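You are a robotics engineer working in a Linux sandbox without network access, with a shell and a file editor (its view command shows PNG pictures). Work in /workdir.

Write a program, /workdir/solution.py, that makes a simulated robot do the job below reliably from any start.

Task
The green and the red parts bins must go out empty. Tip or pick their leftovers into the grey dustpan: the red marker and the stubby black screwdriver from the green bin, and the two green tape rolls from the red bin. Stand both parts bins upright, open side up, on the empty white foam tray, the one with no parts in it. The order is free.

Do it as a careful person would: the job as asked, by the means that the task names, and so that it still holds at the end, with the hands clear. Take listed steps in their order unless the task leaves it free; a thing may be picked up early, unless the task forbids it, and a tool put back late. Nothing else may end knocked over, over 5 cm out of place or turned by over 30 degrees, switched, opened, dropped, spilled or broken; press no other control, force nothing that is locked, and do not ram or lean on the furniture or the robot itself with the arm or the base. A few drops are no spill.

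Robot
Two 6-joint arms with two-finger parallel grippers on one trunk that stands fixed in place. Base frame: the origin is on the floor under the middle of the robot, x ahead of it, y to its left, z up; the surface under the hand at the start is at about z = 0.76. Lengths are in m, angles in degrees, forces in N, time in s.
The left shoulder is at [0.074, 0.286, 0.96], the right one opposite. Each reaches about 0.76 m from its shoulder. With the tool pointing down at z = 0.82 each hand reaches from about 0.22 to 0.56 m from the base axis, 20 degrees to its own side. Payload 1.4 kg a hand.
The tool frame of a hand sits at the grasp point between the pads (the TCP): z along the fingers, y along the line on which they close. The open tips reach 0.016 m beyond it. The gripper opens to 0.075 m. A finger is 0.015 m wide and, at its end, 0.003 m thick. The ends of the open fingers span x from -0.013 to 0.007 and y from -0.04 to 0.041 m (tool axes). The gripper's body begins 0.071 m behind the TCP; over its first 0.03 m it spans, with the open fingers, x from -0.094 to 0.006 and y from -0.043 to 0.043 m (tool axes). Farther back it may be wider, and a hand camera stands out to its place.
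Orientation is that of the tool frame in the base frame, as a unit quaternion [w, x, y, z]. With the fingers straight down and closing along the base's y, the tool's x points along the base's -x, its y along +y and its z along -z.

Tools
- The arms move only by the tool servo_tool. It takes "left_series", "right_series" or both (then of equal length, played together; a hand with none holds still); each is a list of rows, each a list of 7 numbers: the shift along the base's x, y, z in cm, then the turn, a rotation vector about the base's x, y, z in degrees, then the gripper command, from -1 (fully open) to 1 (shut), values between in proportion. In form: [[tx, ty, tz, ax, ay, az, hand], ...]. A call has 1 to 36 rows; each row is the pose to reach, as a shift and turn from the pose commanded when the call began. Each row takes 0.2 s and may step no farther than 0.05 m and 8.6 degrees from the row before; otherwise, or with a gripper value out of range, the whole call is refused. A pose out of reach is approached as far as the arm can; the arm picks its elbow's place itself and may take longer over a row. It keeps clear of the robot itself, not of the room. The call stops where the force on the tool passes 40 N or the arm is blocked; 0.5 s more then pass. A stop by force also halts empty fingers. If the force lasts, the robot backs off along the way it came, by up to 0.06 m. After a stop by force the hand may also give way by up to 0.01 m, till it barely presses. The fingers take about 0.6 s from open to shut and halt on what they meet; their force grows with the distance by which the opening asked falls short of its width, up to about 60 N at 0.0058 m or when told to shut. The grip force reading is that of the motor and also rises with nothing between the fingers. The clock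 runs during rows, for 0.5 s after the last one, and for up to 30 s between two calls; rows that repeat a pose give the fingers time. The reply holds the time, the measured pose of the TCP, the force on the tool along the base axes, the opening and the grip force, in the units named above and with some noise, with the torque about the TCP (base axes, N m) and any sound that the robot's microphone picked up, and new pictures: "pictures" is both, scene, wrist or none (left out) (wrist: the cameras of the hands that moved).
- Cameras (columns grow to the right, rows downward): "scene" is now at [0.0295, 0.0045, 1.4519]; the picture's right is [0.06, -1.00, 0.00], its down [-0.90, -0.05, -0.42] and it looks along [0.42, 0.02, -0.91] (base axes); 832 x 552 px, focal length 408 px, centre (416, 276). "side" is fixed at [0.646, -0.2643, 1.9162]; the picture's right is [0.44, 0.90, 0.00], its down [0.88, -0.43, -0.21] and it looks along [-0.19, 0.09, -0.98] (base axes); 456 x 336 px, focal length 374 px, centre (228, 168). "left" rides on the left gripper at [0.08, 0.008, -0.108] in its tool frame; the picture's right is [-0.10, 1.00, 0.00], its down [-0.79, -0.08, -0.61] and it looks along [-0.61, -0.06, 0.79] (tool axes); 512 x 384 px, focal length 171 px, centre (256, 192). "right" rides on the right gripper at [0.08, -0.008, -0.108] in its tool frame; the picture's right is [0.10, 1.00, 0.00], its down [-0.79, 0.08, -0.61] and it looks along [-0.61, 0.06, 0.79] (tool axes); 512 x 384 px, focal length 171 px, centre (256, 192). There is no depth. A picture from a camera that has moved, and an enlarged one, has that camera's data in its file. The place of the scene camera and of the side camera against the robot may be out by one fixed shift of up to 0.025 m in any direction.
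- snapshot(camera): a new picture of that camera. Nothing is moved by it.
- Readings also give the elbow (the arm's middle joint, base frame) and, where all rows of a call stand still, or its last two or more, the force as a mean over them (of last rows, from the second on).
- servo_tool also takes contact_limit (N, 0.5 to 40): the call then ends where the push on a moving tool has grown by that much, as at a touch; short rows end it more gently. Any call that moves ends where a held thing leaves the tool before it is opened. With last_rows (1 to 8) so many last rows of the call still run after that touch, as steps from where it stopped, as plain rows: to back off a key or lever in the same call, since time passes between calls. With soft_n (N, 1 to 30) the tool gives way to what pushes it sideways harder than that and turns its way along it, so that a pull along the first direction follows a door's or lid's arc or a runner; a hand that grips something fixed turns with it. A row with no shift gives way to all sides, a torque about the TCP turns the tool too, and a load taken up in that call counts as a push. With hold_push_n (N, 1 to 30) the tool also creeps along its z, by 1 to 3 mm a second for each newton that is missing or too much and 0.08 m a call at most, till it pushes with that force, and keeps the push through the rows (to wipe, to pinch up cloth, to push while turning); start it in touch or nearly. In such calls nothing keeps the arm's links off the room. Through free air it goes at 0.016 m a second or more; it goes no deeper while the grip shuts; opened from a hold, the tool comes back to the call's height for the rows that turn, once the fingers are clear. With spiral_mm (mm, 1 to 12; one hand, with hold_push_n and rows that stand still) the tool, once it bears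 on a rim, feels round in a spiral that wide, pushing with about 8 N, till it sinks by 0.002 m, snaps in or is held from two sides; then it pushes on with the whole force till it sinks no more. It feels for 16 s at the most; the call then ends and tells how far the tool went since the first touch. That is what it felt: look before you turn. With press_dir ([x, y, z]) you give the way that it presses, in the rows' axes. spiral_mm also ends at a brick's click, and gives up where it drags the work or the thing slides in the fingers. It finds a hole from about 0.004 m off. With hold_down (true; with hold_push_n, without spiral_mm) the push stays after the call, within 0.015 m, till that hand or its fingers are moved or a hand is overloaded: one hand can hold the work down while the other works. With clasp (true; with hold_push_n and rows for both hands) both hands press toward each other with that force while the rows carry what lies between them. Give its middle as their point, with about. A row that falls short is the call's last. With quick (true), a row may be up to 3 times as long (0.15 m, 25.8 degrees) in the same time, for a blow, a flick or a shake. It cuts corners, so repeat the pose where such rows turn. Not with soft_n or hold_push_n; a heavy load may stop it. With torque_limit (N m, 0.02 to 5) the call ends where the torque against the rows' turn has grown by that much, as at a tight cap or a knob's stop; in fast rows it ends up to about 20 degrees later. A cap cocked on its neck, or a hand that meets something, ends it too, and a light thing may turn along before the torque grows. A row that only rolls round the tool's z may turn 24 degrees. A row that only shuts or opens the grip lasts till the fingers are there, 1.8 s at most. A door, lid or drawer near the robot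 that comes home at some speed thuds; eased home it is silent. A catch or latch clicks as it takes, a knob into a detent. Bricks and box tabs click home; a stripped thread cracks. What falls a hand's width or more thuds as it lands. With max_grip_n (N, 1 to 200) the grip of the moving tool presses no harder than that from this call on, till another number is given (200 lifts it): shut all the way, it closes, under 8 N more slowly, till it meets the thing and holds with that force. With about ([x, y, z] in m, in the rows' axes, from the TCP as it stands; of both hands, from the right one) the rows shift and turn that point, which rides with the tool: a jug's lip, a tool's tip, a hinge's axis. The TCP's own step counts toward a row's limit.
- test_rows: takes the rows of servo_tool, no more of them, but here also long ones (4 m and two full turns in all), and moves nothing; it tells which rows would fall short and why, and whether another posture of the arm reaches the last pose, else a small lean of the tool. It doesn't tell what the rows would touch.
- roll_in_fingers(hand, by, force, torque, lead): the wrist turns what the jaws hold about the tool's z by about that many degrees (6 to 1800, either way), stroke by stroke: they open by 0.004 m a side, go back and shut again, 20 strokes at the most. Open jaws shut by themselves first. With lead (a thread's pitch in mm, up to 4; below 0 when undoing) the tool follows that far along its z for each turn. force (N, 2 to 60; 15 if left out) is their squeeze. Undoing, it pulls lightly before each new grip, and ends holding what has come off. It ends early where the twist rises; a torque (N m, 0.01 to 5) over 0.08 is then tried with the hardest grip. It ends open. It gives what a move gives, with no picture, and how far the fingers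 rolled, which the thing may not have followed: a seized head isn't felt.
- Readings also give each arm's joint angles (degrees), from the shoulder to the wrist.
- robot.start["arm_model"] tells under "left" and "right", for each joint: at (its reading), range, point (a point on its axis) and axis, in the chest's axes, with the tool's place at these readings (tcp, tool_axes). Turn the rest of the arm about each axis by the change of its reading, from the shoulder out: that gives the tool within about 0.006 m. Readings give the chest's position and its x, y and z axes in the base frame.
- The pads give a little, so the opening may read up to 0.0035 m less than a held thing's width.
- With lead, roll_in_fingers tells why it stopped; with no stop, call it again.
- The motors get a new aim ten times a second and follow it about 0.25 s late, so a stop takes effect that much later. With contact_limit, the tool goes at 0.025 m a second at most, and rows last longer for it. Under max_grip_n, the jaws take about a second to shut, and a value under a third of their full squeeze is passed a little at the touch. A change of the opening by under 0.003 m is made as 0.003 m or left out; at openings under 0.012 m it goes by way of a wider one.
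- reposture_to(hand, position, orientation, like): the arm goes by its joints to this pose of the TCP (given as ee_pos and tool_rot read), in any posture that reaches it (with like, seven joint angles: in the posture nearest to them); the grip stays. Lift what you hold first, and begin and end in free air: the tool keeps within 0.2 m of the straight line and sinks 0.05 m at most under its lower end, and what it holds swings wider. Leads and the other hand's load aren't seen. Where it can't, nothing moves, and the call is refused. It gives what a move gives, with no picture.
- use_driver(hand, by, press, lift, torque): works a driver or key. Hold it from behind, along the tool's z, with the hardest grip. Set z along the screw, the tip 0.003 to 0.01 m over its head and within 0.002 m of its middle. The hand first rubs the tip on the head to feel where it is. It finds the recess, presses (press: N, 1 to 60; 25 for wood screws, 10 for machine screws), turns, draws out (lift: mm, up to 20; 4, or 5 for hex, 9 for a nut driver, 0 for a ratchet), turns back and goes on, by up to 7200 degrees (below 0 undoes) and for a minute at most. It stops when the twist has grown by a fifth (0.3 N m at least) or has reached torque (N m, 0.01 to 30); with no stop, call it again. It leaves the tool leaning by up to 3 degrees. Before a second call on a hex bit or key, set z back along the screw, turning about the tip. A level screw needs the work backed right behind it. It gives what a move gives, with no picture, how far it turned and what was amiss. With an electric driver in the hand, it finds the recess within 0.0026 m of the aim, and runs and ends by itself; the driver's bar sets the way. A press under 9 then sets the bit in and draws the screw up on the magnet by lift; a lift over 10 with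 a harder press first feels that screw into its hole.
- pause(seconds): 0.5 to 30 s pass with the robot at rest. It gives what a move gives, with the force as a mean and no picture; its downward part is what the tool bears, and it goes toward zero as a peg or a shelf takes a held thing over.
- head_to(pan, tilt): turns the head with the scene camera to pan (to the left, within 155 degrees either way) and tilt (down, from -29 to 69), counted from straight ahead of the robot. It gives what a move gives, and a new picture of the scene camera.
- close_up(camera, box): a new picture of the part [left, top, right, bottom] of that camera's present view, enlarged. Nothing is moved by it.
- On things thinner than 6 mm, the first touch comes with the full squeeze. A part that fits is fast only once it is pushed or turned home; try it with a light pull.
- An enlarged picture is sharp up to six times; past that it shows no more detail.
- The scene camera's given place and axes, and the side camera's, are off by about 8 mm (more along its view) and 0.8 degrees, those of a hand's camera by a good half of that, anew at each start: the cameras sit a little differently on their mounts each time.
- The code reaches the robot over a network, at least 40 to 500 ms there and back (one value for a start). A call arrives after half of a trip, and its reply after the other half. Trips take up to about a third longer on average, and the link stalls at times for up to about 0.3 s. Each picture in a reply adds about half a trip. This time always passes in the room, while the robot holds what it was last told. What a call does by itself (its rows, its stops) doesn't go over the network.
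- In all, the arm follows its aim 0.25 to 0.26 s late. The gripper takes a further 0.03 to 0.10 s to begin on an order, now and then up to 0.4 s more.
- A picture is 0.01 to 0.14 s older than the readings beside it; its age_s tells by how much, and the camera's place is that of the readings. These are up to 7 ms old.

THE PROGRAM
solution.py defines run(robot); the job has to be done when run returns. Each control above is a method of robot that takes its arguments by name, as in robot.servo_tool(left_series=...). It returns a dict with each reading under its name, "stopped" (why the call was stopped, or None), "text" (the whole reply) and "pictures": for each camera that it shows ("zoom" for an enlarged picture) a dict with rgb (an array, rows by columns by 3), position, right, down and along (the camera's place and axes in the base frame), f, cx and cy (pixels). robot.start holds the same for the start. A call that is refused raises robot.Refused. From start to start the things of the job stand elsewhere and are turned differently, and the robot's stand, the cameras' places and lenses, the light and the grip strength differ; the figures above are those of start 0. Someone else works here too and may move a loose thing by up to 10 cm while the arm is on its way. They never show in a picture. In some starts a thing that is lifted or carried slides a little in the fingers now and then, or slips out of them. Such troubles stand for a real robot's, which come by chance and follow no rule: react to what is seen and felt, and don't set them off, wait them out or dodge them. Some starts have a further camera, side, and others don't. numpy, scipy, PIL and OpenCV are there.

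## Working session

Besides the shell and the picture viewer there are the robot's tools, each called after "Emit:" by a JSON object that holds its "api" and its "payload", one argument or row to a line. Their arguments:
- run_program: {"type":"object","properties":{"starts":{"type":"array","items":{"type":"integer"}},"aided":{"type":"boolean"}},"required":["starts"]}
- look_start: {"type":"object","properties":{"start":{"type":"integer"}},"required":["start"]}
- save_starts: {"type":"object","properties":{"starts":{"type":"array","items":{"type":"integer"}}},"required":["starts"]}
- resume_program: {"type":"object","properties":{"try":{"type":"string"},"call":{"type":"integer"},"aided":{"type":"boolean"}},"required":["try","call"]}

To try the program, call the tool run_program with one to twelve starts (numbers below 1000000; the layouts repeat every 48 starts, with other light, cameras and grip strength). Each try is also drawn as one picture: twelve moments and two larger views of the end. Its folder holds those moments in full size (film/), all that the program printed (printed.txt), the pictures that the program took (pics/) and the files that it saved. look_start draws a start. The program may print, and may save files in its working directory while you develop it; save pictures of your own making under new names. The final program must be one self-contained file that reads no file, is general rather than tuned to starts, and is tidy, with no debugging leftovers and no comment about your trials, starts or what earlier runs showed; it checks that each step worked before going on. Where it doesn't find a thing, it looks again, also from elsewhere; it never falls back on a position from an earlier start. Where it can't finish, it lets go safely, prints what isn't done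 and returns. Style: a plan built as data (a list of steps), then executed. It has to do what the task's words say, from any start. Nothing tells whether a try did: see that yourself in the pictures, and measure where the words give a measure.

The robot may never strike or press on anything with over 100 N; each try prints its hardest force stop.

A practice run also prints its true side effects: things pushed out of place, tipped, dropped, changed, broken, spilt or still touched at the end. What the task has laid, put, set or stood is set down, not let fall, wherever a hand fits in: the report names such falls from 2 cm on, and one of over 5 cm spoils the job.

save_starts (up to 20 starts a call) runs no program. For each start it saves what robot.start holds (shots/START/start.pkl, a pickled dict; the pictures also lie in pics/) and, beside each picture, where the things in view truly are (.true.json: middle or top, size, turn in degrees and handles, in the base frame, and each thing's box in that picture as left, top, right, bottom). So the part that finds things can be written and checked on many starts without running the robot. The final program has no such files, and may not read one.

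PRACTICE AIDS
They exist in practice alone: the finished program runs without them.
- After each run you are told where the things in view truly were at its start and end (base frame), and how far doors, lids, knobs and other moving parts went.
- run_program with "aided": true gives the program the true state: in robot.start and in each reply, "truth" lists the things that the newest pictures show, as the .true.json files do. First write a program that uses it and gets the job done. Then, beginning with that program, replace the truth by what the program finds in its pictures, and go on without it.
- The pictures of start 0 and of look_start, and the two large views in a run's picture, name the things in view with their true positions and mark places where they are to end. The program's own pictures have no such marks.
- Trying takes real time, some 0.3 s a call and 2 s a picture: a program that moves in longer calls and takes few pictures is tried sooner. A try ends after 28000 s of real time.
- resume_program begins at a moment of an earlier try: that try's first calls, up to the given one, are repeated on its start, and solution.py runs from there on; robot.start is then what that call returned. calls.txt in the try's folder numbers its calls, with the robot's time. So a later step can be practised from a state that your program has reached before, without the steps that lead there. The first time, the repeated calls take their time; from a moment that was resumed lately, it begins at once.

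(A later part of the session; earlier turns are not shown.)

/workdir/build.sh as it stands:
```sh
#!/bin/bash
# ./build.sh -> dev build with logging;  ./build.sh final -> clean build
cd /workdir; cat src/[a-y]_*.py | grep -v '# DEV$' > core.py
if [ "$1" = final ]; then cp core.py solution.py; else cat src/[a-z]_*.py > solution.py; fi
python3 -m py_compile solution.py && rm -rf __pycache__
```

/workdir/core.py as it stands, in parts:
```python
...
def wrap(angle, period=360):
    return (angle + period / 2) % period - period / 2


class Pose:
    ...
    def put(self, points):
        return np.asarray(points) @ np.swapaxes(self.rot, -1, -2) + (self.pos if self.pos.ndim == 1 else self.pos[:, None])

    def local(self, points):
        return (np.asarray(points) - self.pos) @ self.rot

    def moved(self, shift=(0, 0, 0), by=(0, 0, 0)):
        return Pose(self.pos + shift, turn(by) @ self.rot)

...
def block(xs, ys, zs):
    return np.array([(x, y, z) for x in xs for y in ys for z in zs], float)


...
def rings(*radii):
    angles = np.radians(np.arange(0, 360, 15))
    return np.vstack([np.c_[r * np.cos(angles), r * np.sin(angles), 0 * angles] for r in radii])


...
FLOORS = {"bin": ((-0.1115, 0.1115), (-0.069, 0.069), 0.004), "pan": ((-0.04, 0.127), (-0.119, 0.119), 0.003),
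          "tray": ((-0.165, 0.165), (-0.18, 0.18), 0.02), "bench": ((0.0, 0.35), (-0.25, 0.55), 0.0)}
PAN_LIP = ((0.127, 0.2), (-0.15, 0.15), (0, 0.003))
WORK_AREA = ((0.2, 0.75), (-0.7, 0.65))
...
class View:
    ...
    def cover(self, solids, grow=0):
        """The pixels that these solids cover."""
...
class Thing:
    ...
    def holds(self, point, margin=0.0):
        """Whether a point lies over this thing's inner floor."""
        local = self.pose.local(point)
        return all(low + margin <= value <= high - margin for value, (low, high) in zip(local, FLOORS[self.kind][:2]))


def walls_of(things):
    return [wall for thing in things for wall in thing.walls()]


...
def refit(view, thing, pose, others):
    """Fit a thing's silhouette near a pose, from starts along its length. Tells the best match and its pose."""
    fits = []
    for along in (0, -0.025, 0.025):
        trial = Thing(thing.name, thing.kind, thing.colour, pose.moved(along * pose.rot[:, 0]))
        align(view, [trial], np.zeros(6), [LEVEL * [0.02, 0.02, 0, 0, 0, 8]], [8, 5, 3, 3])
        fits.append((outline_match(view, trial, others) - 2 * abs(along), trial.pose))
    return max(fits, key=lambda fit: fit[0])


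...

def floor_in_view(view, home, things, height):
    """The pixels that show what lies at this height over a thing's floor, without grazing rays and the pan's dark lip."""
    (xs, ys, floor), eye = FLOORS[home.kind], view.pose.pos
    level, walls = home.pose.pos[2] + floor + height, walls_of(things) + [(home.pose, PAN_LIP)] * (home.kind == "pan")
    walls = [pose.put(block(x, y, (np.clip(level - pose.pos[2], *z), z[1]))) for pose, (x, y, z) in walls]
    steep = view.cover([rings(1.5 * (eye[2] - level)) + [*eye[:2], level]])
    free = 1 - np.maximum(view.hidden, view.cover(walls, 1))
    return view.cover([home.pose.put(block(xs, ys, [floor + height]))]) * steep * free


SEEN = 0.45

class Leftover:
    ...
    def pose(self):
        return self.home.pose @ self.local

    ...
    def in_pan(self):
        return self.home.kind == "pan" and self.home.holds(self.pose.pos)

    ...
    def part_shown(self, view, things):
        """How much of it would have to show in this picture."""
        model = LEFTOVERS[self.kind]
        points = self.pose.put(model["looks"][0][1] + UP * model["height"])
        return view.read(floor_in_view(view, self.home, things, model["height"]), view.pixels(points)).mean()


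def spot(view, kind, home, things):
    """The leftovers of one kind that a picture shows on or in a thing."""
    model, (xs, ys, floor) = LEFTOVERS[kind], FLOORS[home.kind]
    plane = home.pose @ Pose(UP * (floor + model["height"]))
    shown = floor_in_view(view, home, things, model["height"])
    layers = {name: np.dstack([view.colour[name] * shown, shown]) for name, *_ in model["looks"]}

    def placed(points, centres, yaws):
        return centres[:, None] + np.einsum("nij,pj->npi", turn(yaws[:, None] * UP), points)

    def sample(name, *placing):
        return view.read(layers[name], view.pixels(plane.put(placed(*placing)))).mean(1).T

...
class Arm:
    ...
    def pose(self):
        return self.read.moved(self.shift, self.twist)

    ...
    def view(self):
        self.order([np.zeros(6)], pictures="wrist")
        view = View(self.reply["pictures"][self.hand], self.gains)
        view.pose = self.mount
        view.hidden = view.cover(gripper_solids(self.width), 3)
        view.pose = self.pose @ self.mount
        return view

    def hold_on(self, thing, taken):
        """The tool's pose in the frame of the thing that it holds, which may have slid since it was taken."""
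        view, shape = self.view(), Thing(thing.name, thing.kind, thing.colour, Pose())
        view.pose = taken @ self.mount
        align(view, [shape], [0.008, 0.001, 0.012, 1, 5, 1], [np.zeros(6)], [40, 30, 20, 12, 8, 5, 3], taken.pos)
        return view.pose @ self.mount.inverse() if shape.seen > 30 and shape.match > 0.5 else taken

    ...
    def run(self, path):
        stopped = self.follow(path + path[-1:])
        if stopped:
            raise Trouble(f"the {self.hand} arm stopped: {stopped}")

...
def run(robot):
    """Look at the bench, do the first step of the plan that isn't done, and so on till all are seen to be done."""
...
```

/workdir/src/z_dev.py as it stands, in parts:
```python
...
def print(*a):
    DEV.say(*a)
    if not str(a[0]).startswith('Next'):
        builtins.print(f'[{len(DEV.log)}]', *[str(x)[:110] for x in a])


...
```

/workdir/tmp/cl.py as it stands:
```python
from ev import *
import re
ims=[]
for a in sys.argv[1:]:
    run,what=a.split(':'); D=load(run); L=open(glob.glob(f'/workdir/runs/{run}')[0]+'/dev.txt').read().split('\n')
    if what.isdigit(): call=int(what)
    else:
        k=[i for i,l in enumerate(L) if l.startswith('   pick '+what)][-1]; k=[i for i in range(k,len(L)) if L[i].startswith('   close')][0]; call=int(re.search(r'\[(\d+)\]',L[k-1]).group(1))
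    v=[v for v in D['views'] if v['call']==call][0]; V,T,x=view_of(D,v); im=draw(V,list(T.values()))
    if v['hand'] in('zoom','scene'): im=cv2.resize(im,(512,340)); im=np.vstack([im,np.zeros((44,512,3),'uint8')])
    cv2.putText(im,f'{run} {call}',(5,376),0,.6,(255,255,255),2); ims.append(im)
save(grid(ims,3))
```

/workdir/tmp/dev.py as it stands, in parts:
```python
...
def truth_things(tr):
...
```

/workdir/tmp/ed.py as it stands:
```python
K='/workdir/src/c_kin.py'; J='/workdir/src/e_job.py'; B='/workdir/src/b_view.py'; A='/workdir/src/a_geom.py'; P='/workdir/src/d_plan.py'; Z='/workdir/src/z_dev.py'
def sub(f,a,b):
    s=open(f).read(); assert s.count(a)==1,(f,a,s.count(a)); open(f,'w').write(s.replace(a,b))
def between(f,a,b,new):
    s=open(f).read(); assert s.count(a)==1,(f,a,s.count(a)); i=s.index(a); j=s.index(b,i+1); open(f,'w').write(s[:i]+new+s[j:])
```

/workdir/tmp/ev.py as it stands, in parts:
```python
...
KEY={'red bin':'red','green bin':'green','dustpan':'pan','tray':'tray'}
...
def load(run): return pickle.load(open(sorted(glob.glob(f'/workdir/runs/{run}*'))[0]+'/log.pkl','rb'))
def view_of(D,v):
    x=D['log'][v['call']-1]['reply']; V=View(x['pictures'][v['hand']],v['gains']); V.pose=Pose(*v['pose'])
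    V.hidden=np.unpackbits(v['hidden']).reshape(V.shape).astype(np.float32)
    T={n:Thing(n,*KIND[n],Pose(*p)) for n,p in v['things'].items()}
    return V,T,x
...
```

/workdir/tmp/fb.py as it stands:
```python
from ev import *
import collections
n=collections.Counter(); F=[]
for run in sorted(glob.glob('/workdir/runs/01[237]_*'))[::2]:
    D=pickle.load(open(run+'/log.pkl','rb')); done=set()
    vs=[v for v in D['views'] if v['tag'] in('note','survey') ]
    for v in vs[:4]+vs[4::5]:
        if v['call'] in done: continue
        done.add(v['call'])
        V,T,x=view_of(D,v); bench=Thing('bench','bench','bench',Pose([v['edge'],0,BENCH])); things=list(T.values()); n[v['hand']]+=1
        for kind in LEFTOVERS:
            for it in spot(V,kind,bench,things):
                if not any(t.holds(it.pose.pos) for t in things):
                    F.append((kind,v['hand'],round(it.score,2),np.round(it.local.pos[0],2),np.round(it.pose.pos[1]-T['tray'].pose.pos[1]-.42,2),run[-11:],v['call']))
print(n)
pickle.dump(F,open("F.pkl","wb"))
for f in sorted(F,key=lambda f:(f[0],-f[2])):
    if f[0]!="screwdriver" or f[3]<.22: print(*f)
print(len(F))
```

View /workdir/tmp/a.png

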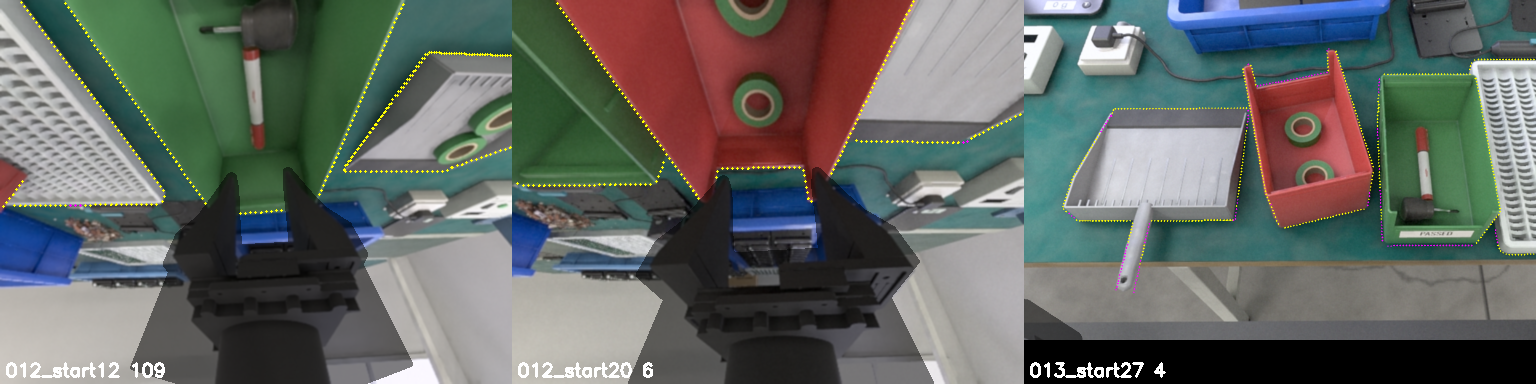

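```bash
cd /workdir/tmp; cat fp.py | head -30; python3 fp.py 017 2>&1 | tail -20; cat > e3.py <<'EOF'
from ed import *
between(B,'''def floor_in_view(''','''SEEN = 0.45''','''def floor_in_view(view, home, things, model):
    """The pixels that would show a leftover on a thing's floor: not behind walls, nor by grazing rays."""
    (xs, ys, floor), eye, walls = FLOORS[home.kind], view.pose.pos, walls_of(things)
    if model["mark"][1] == "black":
        walls += [(thing.pose, DARK_LIP) for thing in things if thing.kind == "pan"]
    level = home.pose.pos[2] + floor + model["height"]
    lowest = 0 if home.kind == "bench" else level
    walls = [pose.put(block(x, y, (np.clip(lowest - pose.pos[2], *z), z[1]))) for pose, (x, y, z) in walls]
    steep = view.cover([rings(1.5 * (eye[2] - level)) + [*eye[:2], level]])
    free = 1 - np.maximum(view.hidden, view.cover(walls, 1))
    return view.cover([home.pose.put(block(xs, ys, [floor + model["height"]]))]) * steep * free


''')
sub(B,'''floor_in_view(view, self.home, things, model["height"])''','''floor_in_view(view, self.home, things, model)''')
sub(B,'''floor_in_view(view, home, things, model["height"])''','''floor_in_view(view, home, things, model)''')
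sub(A,'''PAN_LIP = ((0.127, 0.2), (-0.15, 0.15), (0, 0.003))''','''DARK_LIP = ((0.127, 0.18), (-0.135, 0.135), (0, 0.003))''')
sub(B,'''        return self.home.kind == "pan" and self.home.holds(self.pose.pos)''','''        return self.home.kind == "pan" and self.local.pos[0] < 0.1''')
sub(B,'''    for along in (0, -0.025, 0.025):''','''    for along in np.linspace(-0.1, 0.1, 9):''')
sub(B,'''- 2 * abs(along), trial.pose))''','''- min(2 * abs(along), 0.1), trial.pose))''')
sub(K,'''shape.seen > 30 and shape.match > 0.5''','''shape.seen > 30 and shape.match > 0.3''')
EOF
python3 e3.py; cd ..; ./build.sh; cd tmp; python3 fp.py 017 2>&1 | tail -20;  sed -i 's/ or f\[3\]<.22/ or 1/' fb.py; timeout 400 python3 fb.py
```

```text
# scores of true and false detections
from ev import *
import core, collections
from multiprocessing import Pool
core.SEEN=.3
def one(run):
    out=[]; D=pickle.load(open(run+'/log.pkl','rb')); T0={}; done=set()
    for v in D['views']:
        if v['tag']=='watch' or v['call'] in done or (v['tag']=='survey' and 'edge' in v): continue
        done.add(v['call']); V,T,x=view_of(D,v)
        if v['hand'] in('left','right') and x[v['hand']+'_grasp_force']>5: continue
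        T0.update(truth_things(x['truth'])); cam='hand' if v['hand'] in('left','right') else v['hand']
        tr=[(NAMES[t['name']],np.array(t['centre']),t.get('yaw',0)) for t in x['truth'] if t['name'] in NAMES]
        for hn in ('red bin','green bin','dustpan'):
            if KEY[hn] not in T0 or (T[hn].pose.pos[1]<-.25): continue
            for kind in LEFTOVERS:
                mine=[(T0[KEY[hn]].pose.local(c),y-T0[KEY[hn]].pose.yaw) for k,c,y in tr if k==kind and T0[KEY[hn]].holds(c)]
                got=spot(V,kind,T[hn],list(T.values())); tag=(run.split('/')[-1],v['call'])
                for it in got:
                    d=min([np.linalg.norm((c-it.local.pos)[:2]) for c,y in mine],default=9)
                    if d>.055: out.append(((cam,hn[:3],kind[:4],'FALSE'),it.score,tag))
                for c,y in mine:
                    it=Leftover(kind,T[hn],Pose.flat(c[0],c[1],.004,y),1)
                    if it.part_shown(V,list(T.values()))>.7:
                        out.append(((cam,hn[:3],kind[:4],'true'),max([g.score for g in got if it.distance(g)<.055],default=0),tag))
    return out
runs=sum([sorted(glob.glob(f'/workdir/runs/{r}*')) for r in sys.argv[1:]],[])
R=collections.defaultdict(list)
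for out in Pool(4).map(one,runs):
    for k,s,t in out: R[k].append((round(float(s),2),f'{t[0]}:{t[1]}'))
hand dus scre FALSE 2 0.465 0.55 017_start4:6 0.38 017_start4:8
hand dus scre true 13 0.61 0.47 017_start25:155 0.47 017_start4:179 0.48 017_start17:166
hand dus tape true 7 0.91 0.81 017_start17:27 0.87 017_start23:34 0.89 017_start4:45
hand gre mark true 26 0.94 0.0 017_start27:56 0.0 017_start27:59 0.64 017_start27:92
hand gre scre FALSE 6 0.7 0.79 017_start25:103 0.72 017_start25:106 0.71 017_start25:77
hand gre scre true 25 0.83 0.0 017_start25:103 0.0 017_start25:123 0.0 017_start25:129
hand red tape true 36 0.95 0.65 017_start25:6 0.88 017_start18:6 0.88 017_start27:12
zoom dus mark FALSE 2 0.41 0.41 017_start25:187 0.41 017_start25:152
zoom dus mark true 26 0.765 0.69 017_start23:164 0.7 017_start23:192 0.71 017_start23:223
zoom dus scre true 16 0.635 0.57 017_start23:223 0.57 017_start4:203 0.59 017_start28:171
zoom dus tape true 101 0.88 0.84 017_start17:50 0.84 017_start17:85 0.85 017_start17:107
zoom gre mark true 37 0.98 0.97 017_start17:107 0.97 017_start20:104 0.97 017_start20:33
zoom gre scre FALSE 6 0.575 0.58 017_start25:75 0.58 017_start25:48 0.58 017_start25:25
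zoom gre scre true 52 0.77 0.0 017_start25:100 0.0 017_start25:121 0.0 017_start25:25
zoom red tape true 22 0.975 0.93 017_start28:40 0.94 017_start28:25 0.94 017_start28:4
hand dus scre FALSE 2 0.455 0.53 017_start4:6 0.38 017_start4:8
hand dus scre true 13 0.61 0.47 017_start25:155 0.47 017_start4:179 0.48 017_start17:166
hand dus tape true 7 0.91 0.81 017_start17:27 0.87 017_start23:34 0.89 017_start4:45
hand gre mark true 26 0.94 0.0 017_start27:56 0.0 017_start27:59 0.64 017_start27:92
hand gre scre FALSE 6 0.7 0.79 017_start25:103 0.72 017_start25:106 0.71 017_start25:77
hand gre scre true 25 0.83 0.0 017_start25:103 0.0 017_start25:123 0.0 017_start25:129
hand red tape true 36 0.95 0.65 017_start25:6 0.88 017_start18:6 0.88 017_start27:12
zoom dus mark FALSE 2 0.41 0.41 017_start25:187 0.41 017_start25:152
zoom dus mark true 26 0.78 0.75 017_start23:164 0.75 017_start23:192 0.76 017_start23:223
zoom dus scre true 16 0.635 0.57 017_start23:223 0.57 017_start4:203 0.59 017_start28:171
zoom dus tape true 107 0.9 0.87 017_start18:109 0.87 017_start18:75 0.88 017_start17:50
zoom gre mark true 37 0.98 0.97 017_start17:107 0.97 017_start20:104 0.97 017_start20:33
zoom gre scre FALSE 6 0.575 0.58 017_start25:75 0.58 017_start25:48 0.58 017_start25:25
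zoom gre scre true 52 0.77 0.0 017_start25:100 0.0 017_start25:121 0.0 017_start25:25
zoom red tape true 22 0.975 0.93 017_start28:40 0.94 017_start28:25 0.94 017_start28:4
Counter({'scene': 45, 'zoom': 40, 'left': 35})
tape zoom 0.47 0.07 -0.04 012_start12 4
1
```

```bash
cd /workdir/tmp; grep -n "gre/sc\|pick\|carry\|Next" ../runs/017_start25/dev.txt | cut -c1-200 | head -40; python3 - <<'EOF'
from ev import *
D=load('017_start25')
for c in (4,25,48,75,100,121):
    print(c,[(t['name'][:8],np.round(t['centre'],3),t.get('yaw'),t.get('tilt')) for t in D['log'][c-1]['reply']['truth'] if t['name'] in('stubby screwdriver','green parts bin','marker pen')])
EOF
python3 cl.py 017_start25:4 017_start25:25 017_start25:103
```

```text
6:  [4]   red/ta -0.049,0.000,0 s0.98 | red/ta 0.051,-0.001,0 s0.98 | gre/ma 0.018,-0.000,0 s0.98 | gre/sc -0.064,-0.007,-90 s0.57 |
7:Next: the first tape roll into the dustpan
10:   pick tape 1.0 0.075 0
24:  [25]   dus/ta 0.024,0.052,0 s0.95 | red/ta -0.049,0.000,0 s0.98 | gre/ma 0.018,-0.000,-0 s0.98 | gre/sc -0.065,-0.007,-90 s0.58 |
25:Next: the second tape roll into the dustpan
28:   pick tape 1.0 0.075 0
42:  [48]   dus/ta 0.024,0.052,0 s0.89 | dus/ta 0.087,0.054,0 s0.88 | gre/ma 0.018,-0.000,0 s0.98 | gre/sc -0.064,-0.007,-90 s0.58 |
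43:Next: the red bin onto the tray
44:   carry red bin 3.5 right [0.06  0.073 0.103] 0.03 [-0.028 -0.09   0.02 ] 180 tilt 35
61:  [75]   dus/ta 0.024,0.052,0 s0.89 | dus/ta 0.087,0.055,0 s0.88 | gre/ma 0.019,0.000,-0 s0.97 | gre/sc -0.064,-0.005,-92 s0.58 |
62:Next: the marker into the dustpan
63:   carry green bin 0.1 left [0.    0.073 0.095] 0.03 [ 0.11 -0.01  0.  ] 16 tilt 18
77:  [100]   dus/ta 0.024,0.052,0 s0.89 | dus/ta 0.087,0.054,0 s0.88 | gre/ma 0.005,-0.000,-0 s0.97 | gre/sc -0.074,-0.005,-87 s0.48 |
78:Next: the marker into the dustpan
80:  [103]   gre/ma 0.006,0.002,-0 s0.95 | gre/sc -0.076,-0.002,-95 s0.79 |
81:   pick marker 0.5 0.046 0
95:  [121]   dus/ta 0.024,0.052,0 s0.89 | dus/ta 0.087,0.054,0 s0.88 | dus/ma 0.056,-0.013,-0 s0.80 | gre/sc -0.074,-0.005,-86 s0.49 |
96:Next: the screwdriver into the dustpan
98:  [123]   gre/sc -0.084,-0.010,-72 s0.68 |
99:   pick screwdriver 13.9 0.0 0.028
102:  [126]   gre/sc -0.071,0.002,-100 s0.72 |
103:   pick screwdriver 1.5 0.06 0
106:  [129]   gre/sc -0.068,-0.006,-87 s0.68 |
107:   pick screwdriver 1.8 0.05 0
123:Next: the green bin onto the tray
124:   carry green bin 0.7 right [0.    0.073 0.095] 0.03 [-0.    0.09  0.02] 0 tilt 18
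4 [('stubby s', array([ 0.345, -0.07 ,  0.78 ]), -90.0, 0), ('marker p', array([ 0.43 , -0.07 ,  0.773]), 0.0, 0), ('green pa', array([ 0.41 , -0.07 ,  0.822]), -90.0, 0)]
25 [('stubby s', array([ 0.345, -0.07 ,  0.78 ]), -90.0, 0), ('marker p', array([ 0.43 , -0.07 ,  0.773]), 0.0, 0), ('green pa', array([ 0.41 , -0.07 ,  0.822]), -90.0, 0)]
48 [('stubby s', array([ 0.345, -0.07 ,  0.78 ]), -90.0, 0), ('marker p', array([ 0.43 , -0.07 ,  0.773]), 0.0, 0), ('green pa', array([ 0.41 , -0.07 ,  0.822]), -90.0, 0)]
75 [('stubby s', array([ 0.345, -0.07 ,  0.78 ]), -90.0, 0), ('marker p', array([ 0.43 , -0.07 ,  0.773]), 0.0, 0), ('green pa', array([ 0.41 , -0.07 ,  0.822]), -90.0, 0)]
100 [('stubby s', array([ 0.302, -0.026,  0.78 ]), -75.0, 0), ('marker p', array([ 0.384, -0.004,  0.773]), 15.0, 0), ('green pa', array([ 0.365, -0.009,  0.822]), -75.0, 0)]
121 [('stubby s', array([ 0.302, -0.026,  0.78 ]), -75.0, 0), ('marker p', array([0.437, 0.345, 0.773]), 0.0, 0), ('green pa', array([ 0.365, -0.009,  0.822]), -75.0, 0)]
```

View /workdir/tmp/a.png

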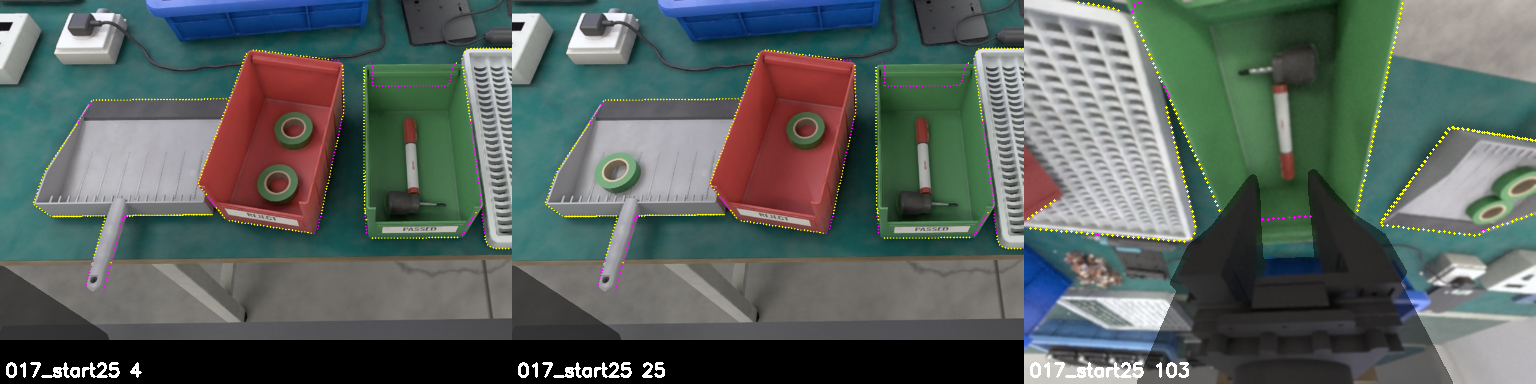

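```bash
cd /workdir/tmp; cat > fl.py <<'EOF'
from ev import *
from multiprocessing import Pool
def one(run):
    D=pickle.load(open(run+'/log.pkl','rb')); out=[]
    vs=[v for v in D['views'] if v['tag']=='survey']
    for i,v in enumerate(vs):
        V,T,x=view_of(D,v); TT=truth_things(x['truth'])
        for n in ('red bin','green bin'):
            if KEY[n] not in TT: continue
            b=T[n]; others=[t for t in T.values() if t is not b]
            wrong=abs(wrap(b.pose.yaw-TT[KEY[n]].pose.yaw))>90
            s0=refit(V,b,b.pose,others)[0]; s1=refit(V,b,b.pose.moved(by=[0,0,180]),others)[0]
            if wrong: s0,s1=s1,s0
            out.append((round(s0-s1,2),round(s0,2),run[-11:],i,n,wrong,abs(wrap(TT[KEY[n]].pose.yaw))<90, b.pose.pos[1]<-.25))
    return out
R=sum(Pool(2).map(one,sorted(glob.glob('/workdir/runs/01[0-37]_*'))),[])
print(len(R),'wrong',{(r[2],r[4]) for r in R if r[5]})
for away in (0,1):
  for tray in (0,1):
    r=sorted([r for r in R if r[6]==away and r[7]==tray]); print('front away',away,'tray',tray,len(r),np.percentile([q[0] for q in r],[0,1,5,25,50]))
    for q in r[:5]: print('    ',q[:6])
EOF
timeout 560 python3 fl.py; head -6 ../runs/017_start25/dev.txt
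```

```text
738 wrong {('017_start25', 'green bin'), ('013_start22', 'red bin')}
front away 0 tray 0 360 [0.04 0.08 0.1  0.13 0.15]
     (np.float64(0.04), np.float64(0.76), '017_start25', 4, 'green bin', np.True_)
     (np.float64(0.05), np.float64(0.76), '017_start25', 5, 'green bin', np.True_)
     (np.float64(0.05), np.float64(0.76), '017_start25', 6, 'green bin', np.True_)
     (np.float64(0.08), np.float64(0.76), '/010_start6', 4, 'red bin', np.False_)
     (np.float64(0.08), np.float64(0.81), '/011_start4', 9, 'green bin', np.False_)
front away 0 tray 1 146 [0.05  0.05  0.06  0.083 0.1  ]
     (np.float64(0.05), np.float64(0.5), '012_start19', 7, 'green bin', np.False_)
     (np.float64(0.05), np.float64(0.54), '013_start63', 8, 'green bin', np.False_)
     (np.float64(0.05), np.float64(0.68), '/010_start1', 5, 'red bin', np.False_)
     (np.float64(0.05), np.float64(0.68), '/010_start1', 6, 'red bin', np.False_)
     (np.float64(0.06), np.float64(0.63), '012_start16', 3, 'red bin', np.False_)
front away 1 tray 0 125 [0.05  0.062 0.08  0.11  0.12 ]
     (np.float64(0.05), np.float64(0.72), '013_start29', 3, 'green bin', np.False_)
     (np.float64(0.06), np.float64(0.75), '/010_start1', 1, 'green bin', np.False_)
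     (np.float64(0.07), np.float64(0.84), '/010_start5', 6, 'green bin', np.False_)
     (np.float64(0.08), np.float64(0.71), '013_start29', 0, 'green bin', np.False_)
     (np.float64(0.08), np.float64(0.82), '/010_start1', 6, 'green bin', np.False_)
front away 1 tray 1 107 [-0.01  0.01  0.02  0.04  0.05]
     (np.float64(-0.01), np.float64(0.51), '013_start63', 6, 'red bin', np.False_)
     (np.float64(0.01), np.float64(0.5), '017_start27', 4, 'red bin', np.False_)
     (np.float64(0.01), np.float64(0.53), '013_start63', 4, 'red bin', np.False_)
     (np.float64(0.01), np.float64(0.53), '013_start63', 5, 'red bin', np.False_)
     (np.float64(0.02), np.float64(0.53), '017_start27', 3, 'red bin', np.False_)
   search tray 0.83
   search red bin 0.9
   search green bin 0.71
   search dustpan 0.83
  [3] survey tra 0.96/107 red 0.95/84 gre 0.82/107 dus 0.86/111 | tra 0.460,-0.369,1 red 0.422,0.131,171 gre 0.407,-0.068,1 dus 0.369,0.360,1 edge 0.260
  [4]   red/ta -0.049,0.000,0 s0.98 | red/ta 0.051,-0.001,0 s0.98 | gre/ma 0.018,-0.000,0 s0.98 | gre/sc -0.064,-0.007,-90 s0.57 |
```

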